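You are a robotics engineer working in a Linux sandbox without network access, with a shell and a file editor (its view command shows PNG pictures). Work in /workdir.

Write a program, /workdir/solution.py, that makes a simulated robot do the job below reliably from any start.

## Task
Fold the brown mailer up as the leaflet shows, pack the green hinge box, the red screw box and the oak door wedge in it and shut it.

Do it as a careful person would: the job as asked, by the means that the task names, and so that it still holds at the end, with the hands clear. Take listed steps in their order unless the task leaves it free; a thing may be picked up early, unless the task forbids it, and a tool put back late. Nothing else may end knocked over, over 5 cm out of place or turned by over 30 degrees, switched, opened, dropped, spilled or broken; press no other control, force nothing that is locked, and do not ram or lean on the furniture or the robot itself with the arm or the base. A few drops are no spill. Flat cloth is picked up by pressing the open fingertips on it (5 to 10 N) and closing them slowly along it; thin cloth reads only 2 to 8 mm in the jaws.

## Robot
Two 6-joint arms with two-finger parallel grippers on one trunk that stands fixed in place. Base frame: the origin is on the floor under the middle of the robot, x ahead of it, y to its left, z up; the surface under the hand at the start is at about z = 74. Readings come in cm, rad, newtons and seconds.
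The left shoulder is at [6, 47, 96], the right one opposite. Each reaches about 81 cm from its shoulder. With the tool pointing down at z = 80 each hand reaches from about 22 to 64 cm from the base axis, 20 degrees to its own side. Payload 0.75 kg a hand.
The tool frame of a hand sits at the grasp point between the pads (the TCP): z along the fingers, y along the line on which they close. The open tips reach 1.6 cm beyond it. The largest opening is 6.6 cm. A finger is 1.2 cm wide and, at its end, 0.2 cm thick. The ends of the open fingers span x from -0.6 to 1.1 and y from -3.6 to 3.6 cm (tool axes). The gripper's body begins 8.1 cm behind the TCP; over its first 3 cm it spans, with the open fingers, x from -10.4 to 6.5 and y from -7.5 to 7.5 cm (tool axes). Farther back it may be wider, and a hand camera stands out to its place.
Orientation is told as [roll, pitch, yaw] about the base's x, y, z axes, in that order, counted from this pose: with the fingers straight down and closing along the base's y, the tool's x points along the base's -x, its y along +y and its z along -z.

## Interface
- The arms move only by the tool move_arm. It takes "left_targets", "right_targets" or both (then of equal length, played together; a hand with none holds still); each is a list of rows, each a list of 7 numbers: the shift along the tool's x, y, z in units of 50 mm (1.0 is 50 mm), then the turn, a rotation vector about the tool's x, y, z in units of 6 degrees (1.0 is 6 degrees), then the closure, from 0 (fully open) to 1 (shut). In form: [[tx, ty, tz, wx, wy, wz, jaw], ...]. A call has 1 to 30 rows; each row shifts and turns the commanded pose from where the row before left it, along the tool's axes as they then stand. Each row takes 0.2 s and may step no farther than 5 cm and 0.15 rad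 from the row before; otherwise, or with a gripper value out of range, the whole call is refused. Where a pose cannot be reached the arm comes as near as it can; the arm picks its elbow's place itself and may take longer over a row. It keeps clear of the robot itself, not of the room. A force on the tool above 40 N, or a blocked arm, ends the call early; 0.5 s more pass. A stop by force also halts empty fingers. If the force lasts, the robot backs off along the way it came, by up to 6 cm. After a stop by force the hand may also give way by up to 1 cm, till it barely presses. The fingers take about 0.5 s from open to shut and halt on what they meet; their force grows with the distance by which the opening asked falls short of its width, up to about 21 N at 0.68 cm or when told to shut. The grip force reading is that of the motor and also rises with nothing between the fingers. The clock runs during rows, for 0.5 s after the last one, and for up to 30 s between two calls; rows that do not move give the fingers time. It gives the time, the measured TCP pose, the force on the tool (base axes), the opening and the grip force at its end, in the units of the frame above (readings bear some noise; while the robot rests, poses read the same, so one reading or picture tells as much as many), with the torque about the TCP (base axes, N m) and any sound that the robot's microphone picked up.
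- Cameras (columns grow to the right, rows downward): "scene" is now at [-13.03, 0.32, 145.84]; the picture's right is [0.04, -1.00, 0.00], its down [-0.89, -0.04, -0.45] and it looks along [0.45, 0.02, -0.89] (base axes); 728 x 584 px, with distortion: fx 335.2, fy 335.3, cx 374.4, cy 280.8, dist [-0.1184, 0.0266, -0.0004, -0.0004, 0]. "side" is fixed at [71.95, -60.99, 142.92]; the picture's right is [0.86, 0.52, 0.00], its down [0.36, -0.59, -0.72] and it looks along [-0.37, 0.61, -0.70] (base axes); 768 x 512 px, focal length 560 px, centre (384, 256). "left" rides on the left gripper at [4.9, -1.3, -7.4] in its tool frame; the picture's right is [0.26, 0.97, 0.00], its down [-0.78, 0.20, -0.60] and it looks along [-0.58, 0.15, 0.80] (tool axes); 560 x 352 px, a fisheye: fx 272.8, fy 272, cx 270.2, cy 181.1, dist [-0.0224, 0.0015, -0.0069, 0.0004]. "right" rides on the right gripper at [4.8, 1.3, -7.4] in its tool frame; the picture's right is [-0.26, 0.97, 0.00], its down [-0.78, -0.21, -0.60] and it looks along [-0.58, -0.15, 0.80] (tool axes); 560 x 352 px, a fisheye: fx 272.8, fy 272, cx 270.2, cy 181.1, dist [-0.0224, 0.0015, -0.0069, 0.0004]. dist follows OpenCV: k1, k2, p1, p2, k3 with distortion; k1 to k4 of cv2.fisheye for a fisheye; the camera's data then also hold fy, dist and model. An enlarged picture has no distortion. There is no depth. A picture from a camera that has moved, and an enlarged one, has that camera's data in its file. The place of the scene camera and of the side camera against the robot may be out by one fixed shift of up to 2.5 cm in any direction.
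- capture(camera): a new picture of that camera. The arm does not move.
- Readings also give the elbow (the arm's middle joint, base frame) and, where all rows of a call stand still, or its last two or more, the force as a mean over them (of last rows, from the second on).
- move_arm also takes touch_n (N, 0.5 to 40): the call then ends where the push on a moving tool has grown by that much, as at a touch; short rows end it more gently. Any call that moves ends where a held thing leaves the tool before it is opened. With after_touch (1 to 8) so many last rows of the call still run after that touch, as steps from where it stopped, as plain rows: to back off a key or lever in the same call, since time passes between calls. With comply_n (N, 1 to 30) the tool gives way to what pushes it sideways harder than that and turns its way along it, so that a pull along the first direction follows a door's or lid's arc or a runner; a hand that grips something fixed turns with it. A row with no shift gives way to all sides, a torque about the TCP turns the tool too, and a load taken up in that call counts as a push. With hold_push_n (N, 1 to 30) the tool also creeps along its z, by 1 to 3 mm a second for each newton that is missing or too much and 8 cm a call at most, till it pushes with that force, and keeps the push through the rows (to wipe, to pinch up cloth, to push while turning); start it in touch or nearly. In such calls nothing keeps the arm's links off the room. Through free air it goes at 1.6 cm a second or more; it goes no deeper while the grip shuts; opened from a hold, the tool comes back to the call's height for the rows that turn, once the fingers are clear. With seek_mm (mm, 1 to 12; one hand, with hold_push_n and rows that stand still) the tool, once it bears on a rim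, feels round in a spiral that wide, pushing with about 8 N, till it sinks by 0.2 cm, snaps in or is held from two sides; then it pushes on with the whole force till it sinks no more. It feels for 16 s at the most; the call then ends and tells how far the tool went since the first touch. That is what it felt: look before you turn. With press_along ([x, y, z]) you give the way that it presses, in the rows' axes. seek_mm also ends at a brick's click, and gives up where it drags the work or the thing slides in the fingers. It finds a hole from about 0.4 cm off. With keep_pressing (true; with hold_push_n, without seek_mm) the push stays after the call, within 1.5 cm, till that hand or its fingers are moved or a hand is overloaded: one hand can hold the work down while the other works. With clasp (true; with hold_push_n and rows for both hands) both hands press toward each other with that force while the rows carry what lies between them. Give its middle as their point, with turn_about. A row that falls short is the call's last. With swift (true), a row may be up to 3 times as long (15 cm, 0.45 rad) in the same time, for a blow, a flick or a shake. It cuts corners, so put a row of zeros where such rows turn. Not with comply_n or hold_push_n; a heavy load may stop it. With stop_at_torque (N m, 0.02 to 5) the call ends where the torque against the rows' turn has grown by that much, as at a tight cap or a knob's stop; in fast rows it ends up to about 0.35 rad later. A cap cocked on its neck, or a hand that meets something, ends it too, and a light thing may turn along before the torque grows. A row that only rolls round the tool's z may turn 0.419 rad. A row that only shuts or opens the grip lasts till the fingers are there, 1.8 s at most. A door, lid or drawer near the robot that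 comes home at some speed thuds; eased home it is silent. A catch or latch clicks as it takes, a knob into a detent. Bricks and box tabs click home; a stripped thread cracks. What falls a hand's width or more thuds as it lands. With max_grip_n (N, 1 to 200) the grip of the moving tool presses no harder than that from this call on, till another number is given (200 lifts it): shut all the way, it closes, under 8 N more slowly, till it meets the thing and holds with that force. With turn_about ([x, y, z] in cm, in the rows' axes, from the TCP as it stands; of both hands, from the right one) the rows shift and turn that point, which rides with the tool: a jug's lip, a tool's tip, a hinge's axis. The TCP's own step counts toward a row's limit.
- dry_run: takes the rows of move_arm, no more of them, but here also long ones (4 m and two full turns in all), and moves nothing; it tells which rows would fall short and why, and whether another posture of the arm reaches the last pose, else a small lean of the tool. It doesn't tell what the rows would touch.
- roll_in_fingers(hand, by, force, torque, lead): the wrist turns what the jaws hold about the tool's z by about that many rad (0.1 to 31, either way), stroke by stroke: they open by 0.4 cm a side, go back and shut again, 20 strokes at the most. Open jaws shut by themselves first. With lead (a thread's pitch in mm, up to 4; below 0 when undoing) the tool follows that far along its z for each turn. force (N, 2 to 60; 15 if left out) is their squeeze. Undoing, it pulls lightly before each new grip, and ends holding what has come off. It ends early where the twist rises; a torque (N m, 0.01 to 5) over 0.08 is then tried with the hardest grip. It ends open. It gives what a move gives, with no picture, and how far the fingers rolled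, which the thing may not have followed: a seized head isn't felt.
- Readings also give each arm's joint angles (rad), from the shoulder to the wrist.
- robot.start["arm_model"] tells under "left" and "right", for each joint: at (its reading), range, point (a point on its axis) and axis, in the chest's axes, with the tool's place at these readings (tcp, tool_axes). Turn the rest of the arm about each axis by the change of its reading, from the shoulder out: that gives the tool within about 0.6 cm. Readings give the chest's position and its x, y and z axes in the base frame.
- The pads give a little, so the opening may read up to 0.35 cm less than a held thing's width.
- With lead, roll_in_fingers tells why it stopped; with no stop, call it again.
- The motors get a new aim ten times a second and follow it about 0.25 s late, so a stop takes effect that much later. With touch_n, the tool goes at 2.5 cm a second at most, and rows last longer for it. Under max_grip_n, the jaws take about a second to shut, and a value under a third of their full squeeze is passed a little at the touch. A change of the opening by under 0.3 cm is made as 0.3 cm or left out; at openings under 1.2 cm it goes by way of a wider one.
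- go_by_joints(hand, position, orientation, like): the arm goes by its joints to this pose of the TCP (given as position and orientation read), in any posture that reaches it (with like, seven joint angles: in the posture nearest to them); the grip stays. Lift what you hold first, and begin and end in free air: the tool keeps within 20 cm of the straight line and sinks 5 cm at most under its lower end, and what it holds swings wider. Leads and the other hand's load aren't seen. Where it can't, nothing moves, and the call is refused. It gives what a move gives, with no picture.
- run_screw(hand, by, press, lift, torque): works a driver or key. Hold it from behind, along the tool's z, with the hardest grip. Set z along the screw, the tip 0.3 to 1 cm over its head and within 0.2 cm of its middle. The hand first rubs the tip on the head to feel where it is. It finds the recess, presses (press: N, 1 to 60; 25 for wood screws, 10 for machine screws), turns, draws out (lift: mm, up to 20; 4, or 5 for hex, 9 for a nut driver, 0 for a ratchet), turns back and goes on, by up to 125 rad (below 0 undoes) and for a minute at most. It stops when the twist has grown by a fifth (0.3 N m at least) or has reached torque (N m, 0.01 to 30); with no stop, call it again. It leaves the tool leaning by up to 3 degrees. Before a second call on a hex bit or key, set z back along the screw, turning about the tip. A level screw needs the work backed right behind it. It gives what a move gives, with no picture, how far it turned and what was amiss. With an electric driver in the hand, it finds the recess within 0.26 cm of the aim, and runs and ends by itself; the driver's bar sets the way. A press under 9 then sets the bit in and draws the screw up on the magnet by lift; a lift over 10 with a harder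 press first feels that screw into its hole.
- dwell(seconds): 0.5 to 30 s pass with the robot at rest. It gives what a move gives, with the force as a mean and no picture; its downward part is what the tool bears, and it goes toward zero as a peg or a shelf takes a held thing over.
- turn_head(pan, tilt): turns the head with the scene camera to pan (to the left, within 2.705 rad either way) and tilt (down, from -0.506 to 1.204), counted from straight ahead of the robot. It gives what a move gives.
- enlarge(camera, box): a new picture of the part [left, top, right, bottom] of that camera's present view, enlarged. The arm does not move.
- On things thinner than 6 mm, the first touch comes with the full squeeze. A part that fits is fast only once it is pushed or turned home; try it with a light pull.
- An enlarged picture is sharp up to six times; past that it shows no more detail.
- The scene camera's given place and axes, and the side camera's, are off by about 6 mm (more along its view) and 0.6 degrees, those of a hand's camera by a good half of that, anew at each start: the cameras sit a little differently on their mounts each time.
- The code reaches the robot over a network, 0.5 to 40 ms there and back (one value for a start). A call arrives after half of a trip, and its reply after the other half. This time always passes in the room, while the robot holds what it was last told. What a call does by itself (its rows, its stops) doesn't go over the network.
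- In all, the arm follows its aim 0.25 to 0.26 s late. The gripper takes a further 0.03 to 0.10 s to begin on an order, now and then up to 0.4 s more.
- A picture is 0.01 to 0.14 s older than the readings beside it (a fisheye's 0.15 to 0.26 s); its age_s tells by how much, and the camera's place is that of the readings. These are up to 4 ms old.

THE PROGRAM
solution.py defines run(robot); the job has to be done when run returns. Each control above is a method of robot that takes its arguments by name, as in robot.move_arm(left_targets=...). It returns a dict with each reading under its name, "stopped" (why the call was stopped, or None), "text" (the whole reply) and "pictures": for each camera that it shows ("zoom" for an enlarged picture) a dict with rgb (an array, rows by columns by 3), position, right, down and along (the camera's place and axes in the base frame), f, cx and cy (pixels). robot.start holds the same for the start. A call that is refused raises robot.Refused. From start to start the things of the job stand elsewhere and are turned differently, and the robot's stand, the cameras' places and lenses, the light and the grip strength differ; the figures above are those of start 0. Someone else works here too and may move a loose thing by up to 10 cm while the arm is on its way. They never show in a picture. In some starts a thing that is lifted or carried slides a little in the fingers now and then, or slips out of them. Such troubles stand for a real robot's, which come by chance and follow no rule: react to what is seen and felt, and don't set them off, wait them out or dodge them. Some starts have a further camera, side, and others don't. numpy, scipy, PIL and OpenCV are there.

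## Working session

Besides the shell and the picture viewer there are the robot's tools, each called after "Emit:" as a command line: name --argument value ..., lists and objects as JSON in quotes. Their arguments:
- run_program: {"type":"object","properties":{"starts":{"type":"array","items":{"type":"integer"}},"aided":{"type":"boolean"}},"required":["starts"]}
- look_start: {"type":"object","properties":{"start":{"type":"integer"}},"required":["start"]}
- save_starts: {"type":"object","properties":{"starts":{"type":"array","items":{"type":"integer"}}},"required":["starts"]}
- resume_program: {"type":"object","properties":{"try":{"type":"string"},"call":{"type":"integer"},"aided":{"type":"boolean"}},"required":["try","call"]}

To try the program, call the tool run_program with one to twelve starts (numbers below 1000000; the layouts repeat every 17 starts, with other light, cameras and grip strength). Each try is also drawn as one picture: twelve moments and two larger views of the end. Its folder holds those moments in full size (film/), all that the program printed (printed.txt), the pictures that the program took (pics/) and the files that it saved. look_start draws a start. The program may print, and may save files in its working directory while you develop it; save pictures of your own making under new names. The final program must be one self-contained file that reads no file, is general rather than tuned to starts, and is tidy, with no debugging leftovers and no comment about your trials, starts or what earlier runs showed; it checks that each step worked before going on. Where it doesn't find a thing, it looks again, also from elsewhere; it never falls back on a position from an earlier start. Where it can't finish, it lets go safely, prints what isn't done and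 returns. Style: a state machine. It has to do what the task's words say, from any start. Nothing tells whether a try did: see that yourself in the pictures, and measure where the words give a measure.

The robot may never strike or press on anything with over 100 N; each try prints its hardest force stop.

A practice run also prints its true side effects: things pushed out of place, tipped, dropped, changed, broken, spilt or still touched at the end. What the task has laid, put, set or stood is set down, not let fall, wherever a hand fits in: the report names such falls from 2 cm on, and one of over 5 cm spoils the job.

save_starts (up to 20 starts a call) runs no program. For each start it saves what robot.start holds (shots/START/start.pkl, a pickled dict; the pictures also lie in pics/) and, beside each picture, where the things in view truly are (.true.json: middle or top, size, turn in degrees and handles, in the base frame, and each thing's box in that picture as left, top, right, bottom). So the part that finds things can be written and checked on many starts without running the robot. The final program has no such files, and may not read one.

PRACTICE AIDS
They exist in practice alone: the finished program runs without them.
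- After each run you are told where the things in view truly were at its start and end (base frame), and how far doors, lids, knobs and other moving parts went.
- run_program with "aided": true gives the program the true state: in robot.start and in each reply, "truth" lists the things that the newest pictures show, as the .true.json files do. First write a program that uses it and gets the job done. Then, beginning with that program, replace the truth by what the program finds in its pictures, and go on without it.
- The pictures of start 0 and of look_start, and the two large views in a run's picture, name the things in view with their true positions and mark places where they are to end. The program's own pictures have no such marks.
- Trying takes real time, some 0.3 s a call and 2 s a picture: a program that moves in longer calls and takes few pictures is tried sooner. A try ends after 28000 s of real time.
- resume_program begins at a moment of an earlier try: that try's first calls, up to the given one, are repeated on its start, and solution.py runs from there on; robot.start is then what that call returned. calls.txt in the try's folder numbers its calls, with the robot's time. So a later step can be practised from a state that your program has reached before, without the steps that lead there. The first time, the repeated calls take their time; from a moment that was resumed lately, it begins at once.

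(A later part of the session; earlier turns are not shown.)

```bash
cd /workdir && ls && wc -l src/*.py && cat solution.py && cat devjob.py && cat lg.py
```

```text
__pycache__
an1.py
an2.py
an3.py
an4.py
an5.py
an6.py
an7.py
an8.py
cal18.pkl
cal4.pkl
cal6.pkl
calposes.pkl
cam.py
clr.py
crop.py
cv.py
dev.py
devjob.py
dry.py
edit.py
ex_ear.py
ex_lid.py
ex_side.py
feas.py
fit0.py
geo0.py
harness.py
lg.py
mont.py
mv.py
ob.py
old
pe.py
pe1.pkl
pe1.py
pe2.py
pics
rp.sh
runs
shots
solution.py
src
srch.py
start0
t1.py
t10.py
t11.py
t12.py
t13.py
t14.py
t15.py
t16.py
t17.py
t18.py
t19.py
t2.py
t20.py
t21.py
t22.py
t23.py
t24.py
t25.py
t26.py
t27.py
t28.py
t29.py
t3.py
t30.py
t31.py
t4.py
t5.py
t6.py
t7.py
t8.py
t9.py
v
  102 src/p0_head.py
  206 src/p1_arm.py
  156 src/p2_card.py
  147 src/p3_room.py
  210 src/p4_eyes.py
  125 src/p4b_folds.py
   70 src/p5_calibrate.py
   80 src/p6_table.py
   63 src/p7_sight.py
  144 src/p8_bench.py
  596 src/p9_job.py
 1899 total
import sys; sys.path.insert(0,'/workdir')
from devjob import *
def run(robot): Dev(robot,ck=('075_start1',30),until=lambda l,k:k>30 or 'pack' in l,tweak=lambda j:setattr(j,'unpressed',[])).run()
"""Runs Job in practice: logs, checkpoints, records pictures; optionally the truth stands in for the mailer's perception."""
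from harness import *
import time,cv2,traceback
def pack_pic(p): p=dict(p); p['rgb']=cv2.imencode('.png',p['rgb'])[1]; return p
def label(state): return ' '.join(getattr(a,'__name__',getattr(a,'name',a if isinstance(a,str) else '')) for a in state)
def believed(m,s):
    if m is None: return ''
    x=unknowns_of(m); t=s.spy.truth.get('brown mailer',{}).get('tilt',0)
    T=' '.join(f"{short(k)}={v['now']:.0f}" for k,v in s.spy.truth.items() if 'wall top' in k and v['now']>20)
    return ' '.join(f'{short(n)}={x[3+k]:.0f}' for k,n in enumerate(FOLDS))+f' {T} |[{m.x:.1f}, {m.y:.1f}, 0] {wrap(m.yaw):.0f} t{t}'
class Dev:
    def __init__(s,robot,use_truth=True,ck=None,until=None,tweak=None,verbose=False,quiet=False):
        s.quiet=quiet; s.seen=set()
        s.use_truth=use_truth; s.until=until; s.k=0; s.map=None; s.spy=spy=Spy(robot); s.nrec=0; s.verbose=verbose; s.aided='truth' in robot.start
        s.job=job=Job(spy)
        if ck:
            d=pickle.load(open(f'/workdir/runs/{ck[0]}/ck_{ck[1]:02d}.pkl','rb'))
            assert abs(robot.start['t']-d['t'])<0.3,(robot.start['t'],d['t'],d['n'])
            spy.n=d['n']; spy.truth={**d['truth'],**spy.truth}; s.map=d['map']; s.k=ck[1]; s.job=job=d['job']; job.body.robot=spy
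        if tweak: tweak(job)
    def true(s):
        m=s.spy.mailer()
        if s.map is None: return m
        a,b=s.map; t=b.yaw-a.yaw; o=b.origin+about_z(t)@(m.origin-a.origin); return Mailer(o[0],o[1],m.yaw+t,m.folds)
    def record(s,kind,cams,guess,got=None):
        T=s.true() if s.aided else None; s.nrec+=1; a=s.job.arms
        pickle.dump(dict(kind=kind,state=s.state,cams={k:(pack_pic(c.picture),c.place,c.axes) for k,c in cams.items()},guess=guess,true=T,got=got,seen=s.spy.seen,tilt=s.spy.truth.get('brown mailer',{}).get('tilt'),arms={h:(a[h].q_read+a[h].offset,a[h].width) for h in HANDS},items={i.name:s.spy.truth.get(i.name) for i in ITEMS},foot=s.job.room.leaflet_x),open(f'obs_{s.k:02d}_{s.nrec:03d}.pkl','wb'))
    def patch(s):
        track0,insp0=Sight.track,Sight.inspect; cams={}
        for name in('scene','hand'):
            def w(sight,*a,f=getattr(Sight,name),name=name):
                c=f(sight,*a); cams[a[0] if name=='hand' else name]=c; s.seen|=s.spy.seen; return c
            setattr(Sight,name,w)
        def cmp(got,folds):
            if not s.aided or s.map is None: return
            T=s.true(); e=vec(got.x-T.x,got.y-T.y,wrap(got.yaw-T.yaw)); a,b=unknowns_of(got),unknowns_of(T)
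            bad=[f'{short(n)}{a[3+k]:.0f}/{b[3+k]:.0f}' for k,n in enumerate(FOLDS) if folds and n in s.seen and abs(a[3+k]-b[3+k])>(25 if n=='tuck flap' and b[3+k]<5 or 'inner' in n and b[3+k]>80 else 12 if 'ear' in n else 7)]
            if bad or abs(e[:2]).max()>0.35 or abs(e[2])>1.5: print('  SIGHT',e,*bad)
        def track(sight,m):
            cams.clear(); s.seen=set(); got=track0(sight,m); s.record('track',dict(cams),m,got); cmp(got,False); return got
        def inspect(sight,m,fixed):
            cams.clear(); s.seen=set(); got=None
            try: got=insp0(sight,m,fixed); cmp(got,True); return got
            finally: s.record('inspect',dict(cams),m,got)
        Sight.track,Sight.inspect=track,inspect
        cal=Sight.calibrate
        def calibrate(sight,shots,blank):
            M=cal(sight,shots,blank)
            if s.aided: s.map=s.spy.mailer(),M; print('  cal',vec(M.x-s.map[0].x,M.y-s.map[0].y,wrap(M.yaw-s.map[0].yaw)),*[e[:6].round(1) for e in sight.arm_errors.values()])
            s.state='calibrate'; s.record('whole',{'scene':sight.whole},M); return M
        Sight.calibrate=calibrate
        find=TopView.find
        def found(view,item,region):
            p=find(view,item,region); t=s.spy.truth.get(item.name)
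            if t and s.map and view.camera.picture.get('model')=='fisheye':
                a,b=s.map; o=b.origin+about_z(b.yaw-a.yaw)@(np.array(t['centre'])-a.origin)
                print('  item',item.name,p and vec(p.x-o[0],p.y-o[1],wrap(p.yaw-t['yaw']-b.yaw+a.yaw,180))); s.record('item',{'hand':view.camera},s.job.mailer,p)
            return p
        TopView.find=found
        move=Bench.move
        def logged(b,spots,*a,**k):
            try: move(b,spots,*a,**k)
            finally:
                if s.aided:
                    T=s.true(); x=' '.join(f"{h[0]}{T.spot(b.arms[h],p[-1].finger,True).tip}<{p[-1].tip} F{(b.arms[h].force@T.axes*[SIGN[h],1,1]).round(0)} w{b.arms[h].width:.2f}" for h,p in spots.items())
                    print('   ',s.spy.n,x,s.spy.ang(),file=s.log,flush=True)
        Bench.move=logged
    def run(s):
        out=sys.stdout
        if s.quiet: sys.stdout=open('log.txt','w')
        s.log=open('moves.txt','w'); s.patch(); step=Job.step; job=s.job
        def logged(job,*state):
            s.state=label(state); robot=job.body.robot; job.body.robot=None; name=state[0].__name__,*state[1:]; job.tries[name]-=1
            pickle.dump(dict(n=s.spy.n,t=s.spy.t,truth=s.spy.truth,map=s.map,job=job),open(f'ck_{s.k:02d}.pkl','wb')); job.body.robot=robot; job.tries[name]+=1
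            if s.until and s.until(s.state,s.k): raise StopIteration
            n=s.spy.n; print(f'[{s.k}] {s.state} @{n}',file=s.log,flush=True)
            try: ok=step(job,*state)
            finally: print(f'[{s.k}] @{n} {s.state} t{s.spy.t:.0f}:',believed(job.mailer,s),flush=True)
            s.k+=1; return ok
        Job.step=logged
        try: job.run()
        except StopIteration: pass
        except Exception: traceback.print_exc(file=sys.stdout)
        sys.stdout.flush(); sys.stdout=out; open('out.txt','w').write('done')
"""Compact view of logs: only what changed. python3 lg.py 073_start1 ..."""
import sys,re
for r in sys.argv[1:]:
    print('==',r); last={}; lastpos=''
    for l in open(f'runs/{r}/log.txt'):
        l=l.rstrip(); m=re.match(r'(\[\d+\]) @(\d+) (.*) t\d+: (.*?)\|\[(.*?), (.*?), (.*?)\] (\S+) t(\d+)',l)
        if not m:
            if 'left the tool' in l or l.startswith('  item') and 'None' not in l and max(abs(float(v)) for v in re.findall(r'-?\d+\.\d*',l)[:2])<0.35: continue
            print(l[:150]); continue
        now={k:int(v) for k,v in re.findall(r'(\w+)[=~](-?\d+)',m[4])}
        ch=[f'{k}{now.get(k,0)}' for k in sorted(set(now)|set(last)) if k not in now or abs(now[k]-last.get(k,0))>(9 if k=='TK' else 3)]
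        last={k:(now[k] if abs(now[k]-last.get(k,0))>(9 if k=='TK' else 3) else last.get(k,0)) for k in now}
        print(m[1][1:-1],'@'+m[2],m[3].split(' box')[0].split(' door')[0].strip(),*ch,f'|{m[5]},{m[6]},{m[8]}',f'TILT{m[9]}' if int(m[9])>2 else '')
```

```bash
cd /workdir && cat src/p9_job.py
```

```text
# --------------------------------------------------------------------------
# The job
# --------------------------------------------------------------------------

BLANK_MIDDLE = vec(0, 4.8, 0)   # the blank turns within 25 cm of this point
WORK_WIDTH = 36                 # the hands need the table this far to either side
BACK_WALL_PLACE = Place(39.2, 0.5, SQUARE + 2)
SIDES_PLACE = Place(38.6, 0, SQUARE + 1)
LOWER, UPPER = vec(1, 0, -1), vec(-1, 0, 1)
ENDS = {"front": -1, "back": 1}
TABS = 4
SIDES_ROLLED = {f"{hand} {panel}": 90 for hand in HANDS
                for panel in ("front ear", "back ear", "outer wall", "wall top", "inner wall")}


def strip_point(wall, roll, along, under=0.15):
    """A point on a side's inner wall, its outer wall being raised and itself rolled by the given angles."""
    ridge = vec(FLOOR_X, 0, CARD / 2) + (RIDGE_X - FLOOR_X) * slope(wall) + (INNER_X - RIDGE_X) * slope(wall + roll / 2)
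    return ridge + along * slope(wall + roll) - under * slope(wall + roll + 90)


def astride(pitch, lean=0):
    """Tool axes with the jaws closing across a side wall."""
    return aim(180, pitch, 90) @ about_y(lean)


SIDE_PINCH = Spot(vec(9.24, 0, 2.6), astride(85, -20), 0.43)


def lid_folds(lid, wing=0, tuck=0):
    return {"back wall": 90, "lid": lid - 90, "left lid wing": wing, "right lid wing": wing, "tuck flap": tuck}


class Job(Bench):
    """The state machine: next_state chooses from what was last seen, and each state does one step."""

    def __init__(self, robot):
        super().__init__(robot)
        self.first_place = self.front_wall_place = None
        self.items, self.packed, self.unpressed = {}, [], []
        self.tries = Counter()

    def next_state(self):
        if self.mailer is None:
            return self.survey,
        if self.sight.arm_errors is None:
            return self.calibrate,
        return self.next_at_walls() or self.next_at_sides() or self.next_to_pack() or self.next_at_lid()

    def next_at_walls(self):
        """Steps while both sides lie flat."""
        mailer, folds = self.mailer, self.mailer.folds
        if not all(map(mailer.side_flat, HANDS)):
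            return None
        for item, place in self.items.items():
            if abs(place.y) < WORK_WIDTH:
                return self.set_aside, item
        if folds["back wall"] < 22:
            if not mailer.near(self.first_place, 2.5, 6):
                return self.place_blank,
            return (self.lift_wing if folds["left lid wing"] < 10 else self.raise_lid),
        if folds["back wall"] < 78 and folds["front wall"] < 12:
            place, leeway, step = BACK_WALL_PLACE, (1.2, 4), self.fold_back_wall
        elif folds["front wall"] < 66 and not self.tries["fold_ear", RIGHT, "front"]:
            place, leeway = self.front_wall_place, (2.2, 6)
            step = self.lift_front_wall if folds["front wall"] < 12 else self.fold_front_wall
        else:
            place, leeway, step = SIDES_PLACE, (1.3, 4.5), None
        return (self.slide_blank, place) if not mailer.near(place, *leeway) else step and (step,)

    def next_at_sides(self):
        mailer, folds = self.mailer, self.mailer.folds
        if len(self.packed) == len(ITEMS):
            return None
        for hand, end in itertools.product(HANDS[::-1], ENDS):
            if folds[f"{hand} {end} ear"] < 70 and folds[f"{hand} outer wall"] < 24:
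                return self.fold_ear, hand, end
        rolls = self.tries["roll_sides",]
        if not all(map(mailer.rolled, HANDS)):
            lowest = min(folds["front wall"], folds["back wall"])
            if self.tries["square_walls",] <= rolls * (lowest < 87) + (lowest < 83):
                return self.square_walls,
            for hand in HANDS:
                if folds[f"{hand} outer wall"] < 24:
                    return (self.curl_side if mailer.side_flat(hand) else self.raise_side), hand
            return self.roll_sides,
        if self.unpressed:
            return self.press_ridge, self.unpressed[0]
        if self.body.clicks < TABS and rolls < 4 or not mailer.near(SIDES_PLACE, 3, 8):
            return self.roll_sides,
        return None

    def hidden_folds(self):
        """The folds that other panels hide or hold."""
        if self.packed:
            return [name for name in FOLDS if "lid" not in name and name not in ("back wall", "tuck flap")]
        return [f"{hand} {end} ear" for hand in HANDS for end in ENDS if self.mailer.folds[f"{hand} outer wall"] > 24]

    def next_to_pack(self):
        return next(((self.pack, item) for item in ITEMS if item not in self.packed), None)

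    def next_at_lid(self):
        folds, lid = self.mailer.folds, self.mailer.lid_angle()
        if min(folds[f"{hand} lid wing"] for hand in HANDS) < 75 or lid < 112:
            return self.fold_wings,
        if folds["tuck flap"] < 30:
            return self.crease_tuck_flap,
        if folds["tuck flap"] < 75:
            return self.tuck_in,
        return (self.press_lid,) if lid < 175 else None

    # Getting ready

    def survey(self):
        """Find the blank, the leaflet, the table's edge and the things to pack."""
        self.stand_aside()
        tries = self.tries["survey",] - 1
        self.body.note(self.body.robot.turn_head(pan=0.2 * (0, 1, -1)[tries % 3], tilt=0.95))
        blank = self.sight.search(Mailer(0, 0, 0))
        view = TopView(self.sight.whole, blank)
        self.room.mailer, self.room.leaflet_x = blank, view.leaflet_foot()
        self.first_place = Place(np.clip(self.room.leaflet_x - 30.5, 31.5, 34.5), 0, SQUARE)
        self.front_wall_place = Place(max(39.5, view.near_edge() + 14.5), 0.5, SQUARE + 2)

    def calibrate(self):
        """Show the blank to both hands' cameras from many postures."""
        x, y, _ = self.mailer.origin + self.mailer.axes @ BLANK_MIDDLE
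        frame, shots = Place(np.clip(x - 5, 34, 42), np.clip(y, -6, 6), SQUARE), []
        self.room.floor = TABLE_Z + 2.5
        for hand in HANDS:
            for tip, angles in CALIBRATION_VIEWS:
                try:
                    self.travel({hand: Spot(vec(*tip), aim(*angles), FULL_GAP)}, frame)
                except Trouble:
                    continue
                self.body.dwell(0.5)
                shots.append(self.sight.shot(hand))
            self.stand_aside()
        self.room.floor = TABLE_Z + 1.0
        before, self.room.mailer = self.mailer, self.sight.search(self.mailer)
        if not self.mailer.near(before, 0.3, 1):
            raise Trouble("the blank has been moved")
        self.room.mailer = self.sight.calibrate(shots, self.mailer)
        self.find_items()

    def place_blank(self):
        """Turn and slide the flat blank till its lid points away from the robot."""
        turn = np.clip(wrap(SQUARE - self.mailer.yaw), -64, 64)
        start, goal = (Place(*(place.origin + place.axes @ BLANK_MIDDLE)[:2], SQUARE + sign * turn / 2)
                       for place, sign in ((self.mailer, -1), (self.first_place, 1)))
        self.drag(Spot(vec(9, 0, CARD), aim(180, 80)), start, goal)

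    def slide_blank(self, place):
        self.drag(Spot(vec(11.5, -2.2, CARD), aim(180, 80)), self.mailer, place)

    # Back and front walls

    def lift_wing(self):
        """Bend one wing of the lid up a little, to get a finger under it."""
        self.lift_edge(LEFT, Spot(vec(3, 18.3, CARD), aim(150, 65), 4), 4,
                       vec(WING_X, 18.5, 0), OUTWARD, WING_END - WING_X, astride(76), 55)
        self.let_go(RIGHT, 0, 0, 5)
        self.expect({"left lid wing": 20})

    def raise_lid(self):
        """Take the lid by that wing and swing it up with the back wall, so that a finger fits behind them.

        The wing is bent flat again, out of the way of the side that will rise next to it.
        """
        def at(angle, wing, azimuth=20, force=0):
            tip, turn = on_panel("right lid wing", {"back wall": angle, "right lid wing": wing}, 10.9, 15.9)
            return Spot(tip, turn @ aim(180 + azimuth, 0, -90), push=about_x(angle) @ UP * force)

        under = Spot(vec(10.7, 15.9, 0.75), aim(180, 40, -90), 5, OUTWARD)
        self.hold(RIGHT, Spot(vec(-1, -3.3, CARD), aim(90, 66), 4), 12, 5, under.moved(6, 0, 2.5))
        self.move({LEFT: [under.moved(4.3, 0, 0), under.moved(2.3, 0, -0.15), under]}, 0.8)
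        self.move({LEFT: [under.moved(0, 0, 0.75).opened(0)]}, 0.15)
        self.pinch(LEFT)
        self.move({LEFT: [at(*row) for row in ramp([(5, 38, 1, 1), (70, 16, 13, 2.4), (110, -16, 20, 3.2)], 5)]}, 1.2, 0.12)
        self.body.dwell(7)
        self.move({LEFT: [at(*row) for row in ramp([(58, -2), (105, -10)], 5)[::-1]]}, 1.5, 0.14)
        self.body.grip(LEFT, 5)
        self.move({LEFT: [at(58, -2).opened(5).backed(7)]}, 2.0)
        self.let_go(RIGHT, 0, 0, 5)
        self.expect({"back wall": 50, "left lid wing": 0})

    def pinch(self, *hands):
        self.move({hand: [self.spot(hand).opened(0)] * 3 for hand in hands})
        if not all(0.08 < self.arms[hand].width < 0.7 for hand in hands):
            raise Trouble("the jaws hold no card")

    def fold_back_wall(self):
        """Push the back wall far over from behind, so that it springs back to upright."""
        def at(angle, radius, azimuth, pitch, force=0):
            tip = about_x(angle) @ vec(6, radius, -0.45) + vec(0, FLOOR_Y, CARD / 2)
            return Spot(tip, aim(180 + azimuth, pitch), push=about_x(angle) @ UP * force)

        rows = ramp([(25, 11, 5, 8, 0), (45, 11, 6, 8, 0), (65, 9, 14, 13, 1.5), (90, 6.2, 22, 22, 4),
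                     (110, 5.4, 22, 30, 5), (125, 5.4, 22, 33, 7), (150, 5.4, 22, 38, 11)], 5,
                    max(30, self.mailer.folds["back wall"] - 12))
        self.hold(RIGHT, Spot(vec(-1, -4.3, CARD), aim(102, 48), 4), 12, 4.5, at(*rows[0]).moved(11, 0, 0))
        self.move({LEFT: [at(*rows[0])]}, 2.0)
        self.move({LEFT: [at(*row) for row in rows]}, 1.0, 0.12)
        for force in (13, 16, 19):
            self.move({LEFT: [at(158, *rows[-1, 1:4], force)] * 5})
            _, y, z = self.spot(LEFT, measured=True).tip
            if np.degrees(np.arctan2(z - CARD / 2, y - FLOOR_Y)) > 142:
                break
        self.body.dwell(9)
        behind = at(62, 6, 22, 25)
        self.move({LEFT: [at(*row[:4]) for row in rows[::-1] if row[0] > 95] + [behind, behind.moved(11, 0, 1)]}, 1.5)
        self.let_go(RIGHT, 0, 0, 4.5)
        self.expect({"back wall": 84, "lid": -22, "left back ear": -14, "right back ear": -16})

    def lift_front_wall(self):
        self.lift_edge(LEFT, EDGE_HOLD, 1.9,
                       vec(-4, -FLOOR_Y, 0), FRONT, 6.4, aim(90, 78, -90), 67)
        self.let_go(RIGHT, 2, 0, 1.5)
        self.expect({"front wall": 30})

    def fold_front_wall(self):
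        """Push the front wall far over with the outer finger."""
        def at(angle, out, height, gap, force):
            return Spot(vec(-2, -FLOOR_Y - out, height), about_y(18) @ aim(90, 78, -90), gap, FRONT,
                        about_x(-angle) @ UP * force)

        rows = ramp([(5, 7.2, 1, WIDE, 0), (25, 5.3, 1, WIDE, 0), (45, 3.8, 2.7, WIDE, 2), (73, 1.25, 4.2, WIDE, 3.5),
                     (90, 0.1, 4.7, 3, 4), (110, -1.5, 4.5, 2.5, 5), (125, -2.6, 4, 2.5, 7), (146, -3.9, 2.85, 2.5, 9.5)], 5,
                    np.clip(self.mailer.folds["front wall"] - 28, 5, 45))
        first = at(*rows[0, :4], 0)
        self.hold(RIGHT, EDGE_HOLD, 16, 1.9, first.moved(0, 0, 4.5))
        self.move({LEFT: [first] + [at(*row) for row in rows],
                   RIGHT: [self.spot(RIGHT).pushing(0, -1, -16)]}, 0.8)
        self.body.dwell(8)
        self.move({LEFT: [at(*row[:3], 3.5, 0) for row in rows[::-1] if row[0] > 72] + [at(70, 2.2, 9, 3.5, 0)]}, 1.5)
        self.let_go(RIGHT, 2, 0, 1.5)
        self.expect({"front wall": 88, "left front ear": -18, "right front ear": -18})

    # Ears and sides

    def fold_ear(self, hand, end):
        """Sweep an ear inward with one finger and pinch it against its wall with the other."""
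        s, wall = ENDS[end], self.mailer.folds[f"{end} wall"]
        ear = min(0, self.mailer.folds[f"{hand} {end} ear"])
        axes, inner = aim(180, 33) if s > 0 else aim(184, 38), vec(0, -s, 0)

        def at(angle, wall, outer, force):
            along, across = vec(0, s * cos(wall), sin(wall)), vec(0, -s * sin(wall), cos(wall))
            radial, ahead = (cos(a) * OUTWARD + sin(a) * across for a in (angle, angle + 90))
            x, y, _ = vec(EAR_X, s * FLOOR_Y, 0) + 1.5 * along + 3.3 * radial - 0.25 * ahead
            return Spot(vec(x, y, 1.6), axes, np.clip(outer - s * y, 0, WIDE), inner, force * ahead * [1, 1, 0])

        behind = Spot(vec(12.4, s * (8.2 + 3.5 * cos(wall) - 5.3 * sin(ear)), 1.6), axes, 0.9, inner)
        self.hold(OTHER[hand], FLOOR_HOLD, 12, 8.5, behind.moved(4.4, 0, 0.4))
        self.move({hand: [behind]}, 2.0)
        rows = ramp([(ear, wall, 9.3, 0), (45, wall, 9.3, 1), (100, wall, 9.2, 2), (125, wall + 4, 7.4, 1.5),
                     (150, 88, 5.85, 0)], 10)
        self.move({hand: [at(*row) for row in rows]}, 0.8)
        self.body.dwell(8)
        self.move({hand: [Spot(vec(x, s * 5.85, 1.6), axes, gap, -inner)
                          for x, gap in ((6.5, 2.6), (7.2, 3.3), (9, 3.5), (12, 3.5), (16.5, 3.5))]}, 0.8)
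        self.let_go(OTHER[hand], 0, 0, 8.5)
        self.expect({f"{hand} {end} ear": 88})

    def curl_side(self, hand):
        """Bend the end of a side up a little, to get a finger under it."""
        self.lift_edge(hand, FLOOR_HOLD, 8.5, vec(INNER_X, -0.7, 0), OUTWARD, STRIP_X - INNER_X, astride(74), 49)
        self.let_go(OTHER[hand], 0, 0, 8.5)
        self.expect({f"{hand} inner wall": 10, f"{hand} wall top": 5})

    def raise_side(self, hand):
        """Lift a side from below, so that its outer wall stays well off the table."""
        under = Spot(vec(21.9, 0, 0), astride(48), WIDE, LOWER)
        landed = self.hold(OTHER[hand], FLOOR_HOLD, 16, 8.5, under.moved(2.5, 0, 2.5), under.moved(2.2, 0, 0))
        under = under.at_height(landed[hand].tip[2] + 0.25)
        self.move({hand: [under.moved(1.5, 0, 0), under]})
        rows = ramp([(0, 18, 4.8, 0, 48, WIDE), (5, 35, 4, 1, 48, WIDE), (15, 45, 3.3, 1.5, 48, WIDE),
                     (35, 50, 3, 2, 48, WIDE), (70, 55, 3, 2.5, 35, 4.5)], 5)
        path = [Spot(strip_point(wall, roll, along, 0.2), astride(pitch), gap, LOWER, force * slope(wall + roll + 90))
                for wall, roll, along, force, pitch, gap in rows]
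        self.move({hand: path}, 0.8)
        self.body.dwell(6)
        self.move({hand: path[:3:-2] + [under.moved(0.3, 0, 4), under.moved(4.3, 0, 5)]}, 1.2)
        self.let_go(OTHER[hand], 0, 0, 8.5)
        self.expect({f"{hand} outer wall": 36, f"{hand} inner wall": 12, f"{hand} wall top": 3})

    def square_walls(self):
        """Push both long walls upright again, or their ears stand too high for the inner walls to roll over."""
        def back(angle, force=0):
< truncated lines 290-303 >
...l": 88})
        self.travel({LEFT: before})
        self.move({LEFT: [front(85, 1), front(99, 3)]})
        self.body.dwell(4)
        self.move({LEFT: [front(85), before]})
        self.let_go(RIGHT, 0, 0, 8.5)
        self.expect({"front wall": 89})

    def roll_sides(self):
        """Raise the outer walls and roll the inner walls over the ears, down to their slots.

        A side that is rolled already is only pinched, to hold the box.
        """
        def at(_, wall, roll, along, pitch, lean, play, inward, downward):
            tip = strip_point(wall, roll, along)
            gap = np.clip((FLOOR_X + CARD / 2 + play - tip[0]) / sin(pitch), 0, WIDE) if wall > 85 else WIDE
            return Spot(tip, astride(pitch, lean), gap, UPPER, vec(-inward, 0, -downward))

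        again = 7 * (max(map(self.mailer.roll, HANDS)) > 70)
        rows = ramp([(0, 34, 15, 3, 35, 0, 3, 0, 0), (4, 60, 22, 3, 35, 0, 3, 1.5, -0.5),
                     (8, 86, 40, 3, 35, 0, 1.5, 2.5, 1.5), (11, 88, 70, 2.8, 44, 0, 0.4, 2, 4),
                     (14, 88, 95, 2.7, 56, -5, 0, 0, 6), (17, 88, 115, 2.9, 68, -10, 0, 0, 6),
                     (20, 88, 135, 3.4, 78, -16, -0.1, 0, 5), (23, 89, 157, 4.1, 85, -20, -0.2, 0, 2 + again),
                     (26, 90, 180, 3.9, 85, -20, -0.55, 0, again - 2)], 1)
        self.unpressed = list(HANDS)
        rolled, wide = {hand: self.mailer.rolled(hand) for hand in HANDS}, SIDE_PINCH.opened(4.5)
        self.approach({hand: wide.backed(6.5) if rolled[hand] else Spot(vec(21, 0, 8), astride(35), 5, UPPER)
                       for hand in HANDS})
        for hand in filter(rolled.get, HANDS):
            self.move({hand: [wide]})
            upright = SIDE_PINCH._replace(axes=astride(91, -20))
            self.move({hand: [upright] * 4 + [upright.pushing(0, 0, -14)]})
        if not all(rolled.values()):
            self.move({hand: [at(*row) for row in rows] for hand in HANDS if not rolled[hand]}, 0.8, 0.06)
        self.move(both([SIDE_PINCH.pushing(0, 0, 2)] * 5))
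        spots = {hand: SIDE_PINCH.at_height(self.spot(hand, measured=True).tip[2]) for hand in HANDS}
        jammed = {hand: arm.width > 1.2 for hand, arm in self.arms.items()}
        if not any(jammed.values()):
            self.room.mailer = self.mailer.moved_to(SIDES_PLACE)
        self.move({hand: [spot] for hand, spot in spots.items()}, 1.0, 0.04)
        back = [at(*row[:6], 1, 0, 0) for row in rows[-3:13:-2]]
        for hand in sorted(HANDS, key=lambda hand: (not jammed[hand], rolled[hand])):
            if not jammed[hand]:
                self.seat_tabs(hand, spots[hand])
            self.move({hand: back + [back[-1].moved(4, 0, 5)]})
        self.expect(SIDES_ROLLED)

    def seat_tabs(self, hand, pinch):
        """Rock the jaws inward on a pinched side, which draws its inner wall down along the outer one."""
        rocked = pinch._replace(axes=astride(97.5, -20))
        self.move({hand: [rocked] * 3}, turn_step=0.04)
        self.move({hand: [rocked.opened(2.2)] * 4})
        self.move({hand: [pinch.opened(2.2)]})

    def press_ridge(self, hand):
        """Press the top of a side down till the tabs of its inner wall sit in their slots."""
        top = Spot(vec(8.85, -2.2, 6.65), aim(180, 88), 2)
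        self.approach({hand: top.moved(0, 0, 2.5)})
        for force in (8, 18):
            self.move({hand: [top, top.pushing(0, 0, -force)]}, 0.7)
        self.move({hand: [top, top.moved(0, 0, 2.5)]})
        self.unpressed.remove(hand)

    # Packing

    def find_items(self):
        self.stand_aside()
        view = TopView(self.sight.scene(), self.mailer)
        found = {item: view.find(item, view.x < self.room.leaflet_x) for item in ITEMS if item not in self.packed}
        self.items = {item: place for item, place in found.items() if place}

    def grasp_way(self, hand, place, gap):
        """The way point that takes a thing lying at a place by its long sides."""
        arm, options = self.arms[hand], []
        for lean, turn in itertools.product((0, 8, -8, 15, -15), (0, 180)):
            tip = vec(0.13 * cos(turn), 0, max(0.45, 0.15 + gap / 2 * sin(abs(lean))))
            way = place.way(Spot(tip, about_x(lean) @ aim(turn, 106), gap))
            q = arm.posture(way)
            if q is not None:
                room = deck_distance(arm_points(arm, q - arm.offset, gap))
                options.append((-min(room, 1), abs(lean), abs(q[5] - SIGN[hand]), way))
        if not options:
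            raise Trouble(f"the {hand} hand cannot reach {np.round(place.origin)}")
        return min(options, key=lambda option: option[:3])[3]

    def pick(self, item):
        """Take a thing off the table; gives the hand and the way point at which it was taken."""
        if item not in self.items:
            raise Trouble(f"the {item.name} is not to be seen")
        place, gap = self.items[item], min(FULL_GAP, item.size[1] + 2.4)
        hand = LEFT if place.y > 0 else RIGHT
        for _ in range(3):
            way = self.grasp_way(hand, place, gap)
            self.room.travel({hand: way._replace(p=way.p + 6 * UP, gap=FULL_GAP)})
            self.body.dwell(0.5)
            view = TopView(self.sight.hand(hand), self.mailer)
            before, place = place, view.find(item, np.hypot(view.x - place.x, view.y - place.y) < 17)
            if place is None:
                raise Trouble(f"the {item.name} is not under the hand")
            if np.linalg.norm(place.origin - before.origin) < 1.5 and abs(wrap(place.yaw - before.yaw, 180)) < 15:
                break
        way = self.grasp_way(hand, place, gap)
        self.room.travel({hand: way._replace(p=way.p + 3.5 * UP)})
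        self.body.move({hand: [way]}, 1.2)
        self.body.grip(hand, 0)
        if not LEAST_WIDTH < self.arms[hand].width < item.size[1] + 0.5:
            raise Trouble(f"the jaws missed the {item.name}")
        return hand, way._replace(gap=0)

    def set_down(self, hand, way, above):
        """Lower what a hand holds from above a way point till it rests on something, and let go."""
        arm, up = self.arms[hand], unit(above)
        for height in (2.4, 1.5, 0.7, 0.1):
            goal = way._replace(p=way.p + height * up)
            self.body.move({hand: [goal]}, 1.2)
            if arm.width < LEAST_WIDTH:
                raise Trouble("the thing has slipped out")
            if (arm.pose()[0] - goal.p) @ up > 0.55:
                break
        gap = min(FULL_GAP, arm.width + 0.8)
        self.body.grip(hand, gap)
        self.body.move({hand: [way._replace(p=way.p + above, gap=gap)]}, 1.5)

    def carry(self, item, deliver):
        """Pick a thing up and deliver it; where that fails, it is put back."""
        hand, start = self.pick(item)
        try:
            self.body.move({hand: [start._replace(p=start.p + 3 * UP)]})
            deliver(hand)
        except Trouble:
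            if self.arms[hand].width > LEAST_WIDTH and self.arms[hand].gap == 0:
                self.room.travel({hand: start._replace(p=start.p + 3 * UP)})
                self.set_down(hand, start, 5 * UP)
            raise

    def set_aside(self, item):
        """Put a thing that lies where the hands have to work further out."""
        def deliver(hand):
            end = self.grasp_way(hand, goal, 0)
            self.room.travel({hand: end._replace(p=end.p + 3 * UP)})
            self.set_down(hand, end, 5 * UP)

        place = self.items[item]
        taken = [other.origin for name, other in self.items.items() if name != item]
        spots = [Place(x, y * np.sign(place.y), 0) for y in (42, 47, 52) for x in range(int(self.front_wall_place.x) - 8, 54, 2)]
        goal = min(spots, key=lambda spot: np.linalg.norm(spot.origin - place.origin) + 10 * sum(
            max(0, 11 - np.linalg.norm(spot.origin - other)) for other in taken))
        self.carry(item, deliver)
        self.find_items()

    def pack(self, item):
        """Lay a thing on the floor of the box."""
        def deliver(hand):
            x = item.slot * SIGN[hand]
            tilt = -12 * np.sign(x) * (abs(x) > 2)
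            down = Spot(vec(x, 0.4, CARD + 0.45 + self.arms[hand].width / 2 * sin(abs(tilt))), about_y(tilt) @ aim(-90, 106))
            above = down.moved(*about_y(tilt) @ UP * 9)
            way = self.mailer.way(self.spot(hand).at_height(above.tip[2]), hand)
            self.body.move({hand: [way]})
            self.approach({hand: above})
            way = self.mailer.way(down, hand)
            self.set_down(hand, way, self.mailer.way(above, hand).p - way.p)

        self.expect(SIDES_ROLLED)
        self.find_items()
        self.carry(item, deliver)
        self.packed.append(item)

    # The lid

    def fold_wings(self):
        """Fold both wings square and carry the lid down by them till they are inside the box."""
        def at(lid, wing, gap=0, out=0):
            tip, turn = on_panel("right lid wing", lid_folds(lid, wing), WING_X + 2.8, LID_Y + 7.2, out)
            return Spot(tip, about_x(max(0, 86 - lid)) @ turn @ aim(258, 0, 90), gap)

        lid = self.mailer.lid_angle()
        wings = {hand: self.mailer.folds[f"{hand} lid wing"] for hand in HANDS}
        self.approach({hand: at(lid, wings[hand], 4).backed(5) for hand in HANDS})
        upright = max(lid, 86)
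        self.move({hand: [at(lid, wings[hand], 4), at(upright, wings[hand], 1.5)] for hand in HANDS}, 1.0)
        self.pinch(*HANDS)
        self.move({hand: [at(upright, wing) for wing in np.linspace(wings[hand], 92, 8)]
                   + [at(angle, 92) for angle in np.linspace(upright, 122, 6)] for hand in HANDS}, 1.0, 0.08)
        self.room.mailer = self.mailer.moved_to(Place(36.5, -1, SQUARE))
        self.move(both([at(angle, 91) for angle in (122, 130, 138, 143, 148)]), 1.0, 0.08)
        self.body.dwell(5)
        self.move(both([at(137, 89)]))
        self.move(both([at(137, 89, 2.2)] * 3))
        self.move(both([at(137, 89, 2.2).backed(4.5), at(135, 80, 2.2, 4).backed(7)]), 1.5)
        self.expect(lid_folds(128, 87))

    def hold_ridge(self, ready):
        """Hold the box by the top of its right side, the left hand standing ready."""
        top = Spot(vec(8.85, 2.4, 6.7), aim(180, 70), 3.5)
        self.approach({RIGHT: top.moved(2.7, 0, 1.3), LEFT: ready})
        self.move({RIGHT: [top.moved(0, 0, 0.9), top, top.pushing(-0.6, 0, -5), top.pushing(-1.7, 0, -14)]}, 0.7)
        if self.spot(RIGHT, measured=True).tip[2] < 6:
            raise Trouble("the hand slid off the side of the box")
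        self.glance()

    def leave_ridge(self):
        spot = self.spot(RIGHT)
        self.move({RIGHT: [spot.moved(0.3, 0, 0), spot.moved(1.2, 0, 1.3), spot.moved(7, 0, 3.3)]})

    def crease_tuck_flap(self):
        """Pinch the tuck flap from the side and turn it past square."""
        def at(tuck, gap=0):
            tip, turn = on_panel("tuck flap", lid_folds(lid, tuck=tuck), 6.4, TUCK_Y + 3.1)
            return Spot(tip, turn @ aim(180, 0, -90), gap)

        lid, tuck = self.mailer.lid_angle(), self.mailer.folds["tuck flap"]
        self.hold_ridge(at(tuck, 6).backed(6))
        self.move({LEFT: [at(tuck, 6)]}, 2.0)
        self.pinch(LEFT)
        self.move({LEFT: [at(angle) for angle in np.linspace(tuck, 102, 11)]})
        self.body.dwell(5)
        self.move({LEFT: [at(angle) for angle in (90, 75, 60, 48)]}, 1.5, 0.14)
        self.body.grip(LEFT, 2.5)
        self.move({LEFT: [at(48, 2.5).backed(9)]}, 2.0)
        self.leave_ridge()
        self.expect({"tuck flap": 47})

    def tuck_in(self):
        """Bend the tuck flap under with the lower finger and bring the lid down with the upper one."""
        def at(lid, tuck, pitch, play, force=0, downward=0, under=0.15):
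            tip, flap = on_panel("tuck flap", lid_folds(lid, tuck=tuck), 1, TUCK_Y + 3.3, under)
            top, turn = on_panel("lid", lid_folds(lid), 1, TUCK_Y, 0.15)
            axes = aim(90, pitch, -90)
            gap = abs((top - tip) @ turn[:, 2] / (axes[:, 1] @ turn[:, 2]))
            return Spot(tip, axes, min(WIDE, gap + play), -UP, force * flap[:, 2] + downward * turn[:, 2])

        lid, tuck = self.mailer.lid_angle(), self.mailer.folds["tuck flap"]
        self.hold_ridge(at(lid, tuck, 52, 2, under=2.2))
        self.move({LEFT: [at(lid, tuck, 54, 2, under=0.5)]})
        rows = [(lid + 2, tuck + 5, 56, 2, 1), (max(lid + 2, 134), 62, 57, 1.8, 2), (max(lid, 136), 74, 56, 1.5, 2.5),
                (138, 85, 55, 1.2, 3), (140, 98, 55, 0.6, 3.5), (141, 106, 55, 0.1, 4), (141, 114, 54, -0.1, 4, 1),
                (146, 114, 50, -0.1, 4, 2), (151, 114, 46, -0.1, 4, 2), (155, 113, 43, -0.1, 4, 2),
                (159, 112, 40, -0.1, 4, 2)]
        self.move({LEFT: [at(*row) for row in rows]}, 0.6)
        self.body.dwell(1)
        self.move({LEFT: [at(159, 112, 40, 0).backed(distance) for distance in (0, 6)]})
        self.leave_ridge()
        self.expect({"lid": 66, "tuck flap": 104})

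    def press_lid(self):
        def at(lid, force=0, under=0.15):
            tip, _ = on_panel("lid", lid_folds(lid), 1, LID_Y + 9.3, under)
            return Spot(tip, aim(90, 65, -90), push=-force * UP)

        lid = min(self.mailer.lid_angle(), 170)
        self.hold_ridge(at(lid, under=2.5))
        self.move({LEFT: [at(*row) for row in ramp([(lid, 0), (174, 4), (183, 7)], 5)]}, 0.6)
        self.leave_ridge()
        self.body.dwell(6)
        self.move({LEFT: [at(180), at(180, under=4)]}, 0.7)
        self.expect(lid_folds(180, 89, 88))

    # Running

    def back_off(self):
        """Let go and draw both hands back the way they point."""
        for hand, arm in self.arms.items():
            p, R = arm.pose()
            gap = min(FULL_GAP, arm.width + 2) if arm.width > arm.gap + 0.08 else arm.gap
            try:
                self.body.move({hand: [Way(p, R, gap, NO_PUSH)] * 3})
                self.body.move({hand: [Way(p - 6 * R[:, 2] + UP, R, gap, NO_PUSH)]})
            except Trouble as trouble:
                print(f"While backing off: {trouble}")

    def attempt(self, action, *arguments):
        """Do a step and tell whether it went through; if not, the hands let go."""
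        try:
            action(*arguments)
            return True
        except Trouble as trouble:
            print(f"{action.__name__}: {trouble}")
            self.back_off()
            return False

    def step(self, *state):
        """Do a state's step and look at what came of it; tells whether the mailer was seen."""
        self.attempt(*state)
        return self.sight.arm_errors is None or any(map(self.attempt, (self.inspect, self.search) * 2))

    def run(self):
        while state := self.next_state():
            name = state[0].__name__, *state[1:]
            self.tries[name] += 1
            if self.tries[name] > (9 if name[0].endswith("blank") else 5) or not self.step(*state):
                print("Not done:", name)
                break
        self.attempt(self.stand_aside)
```

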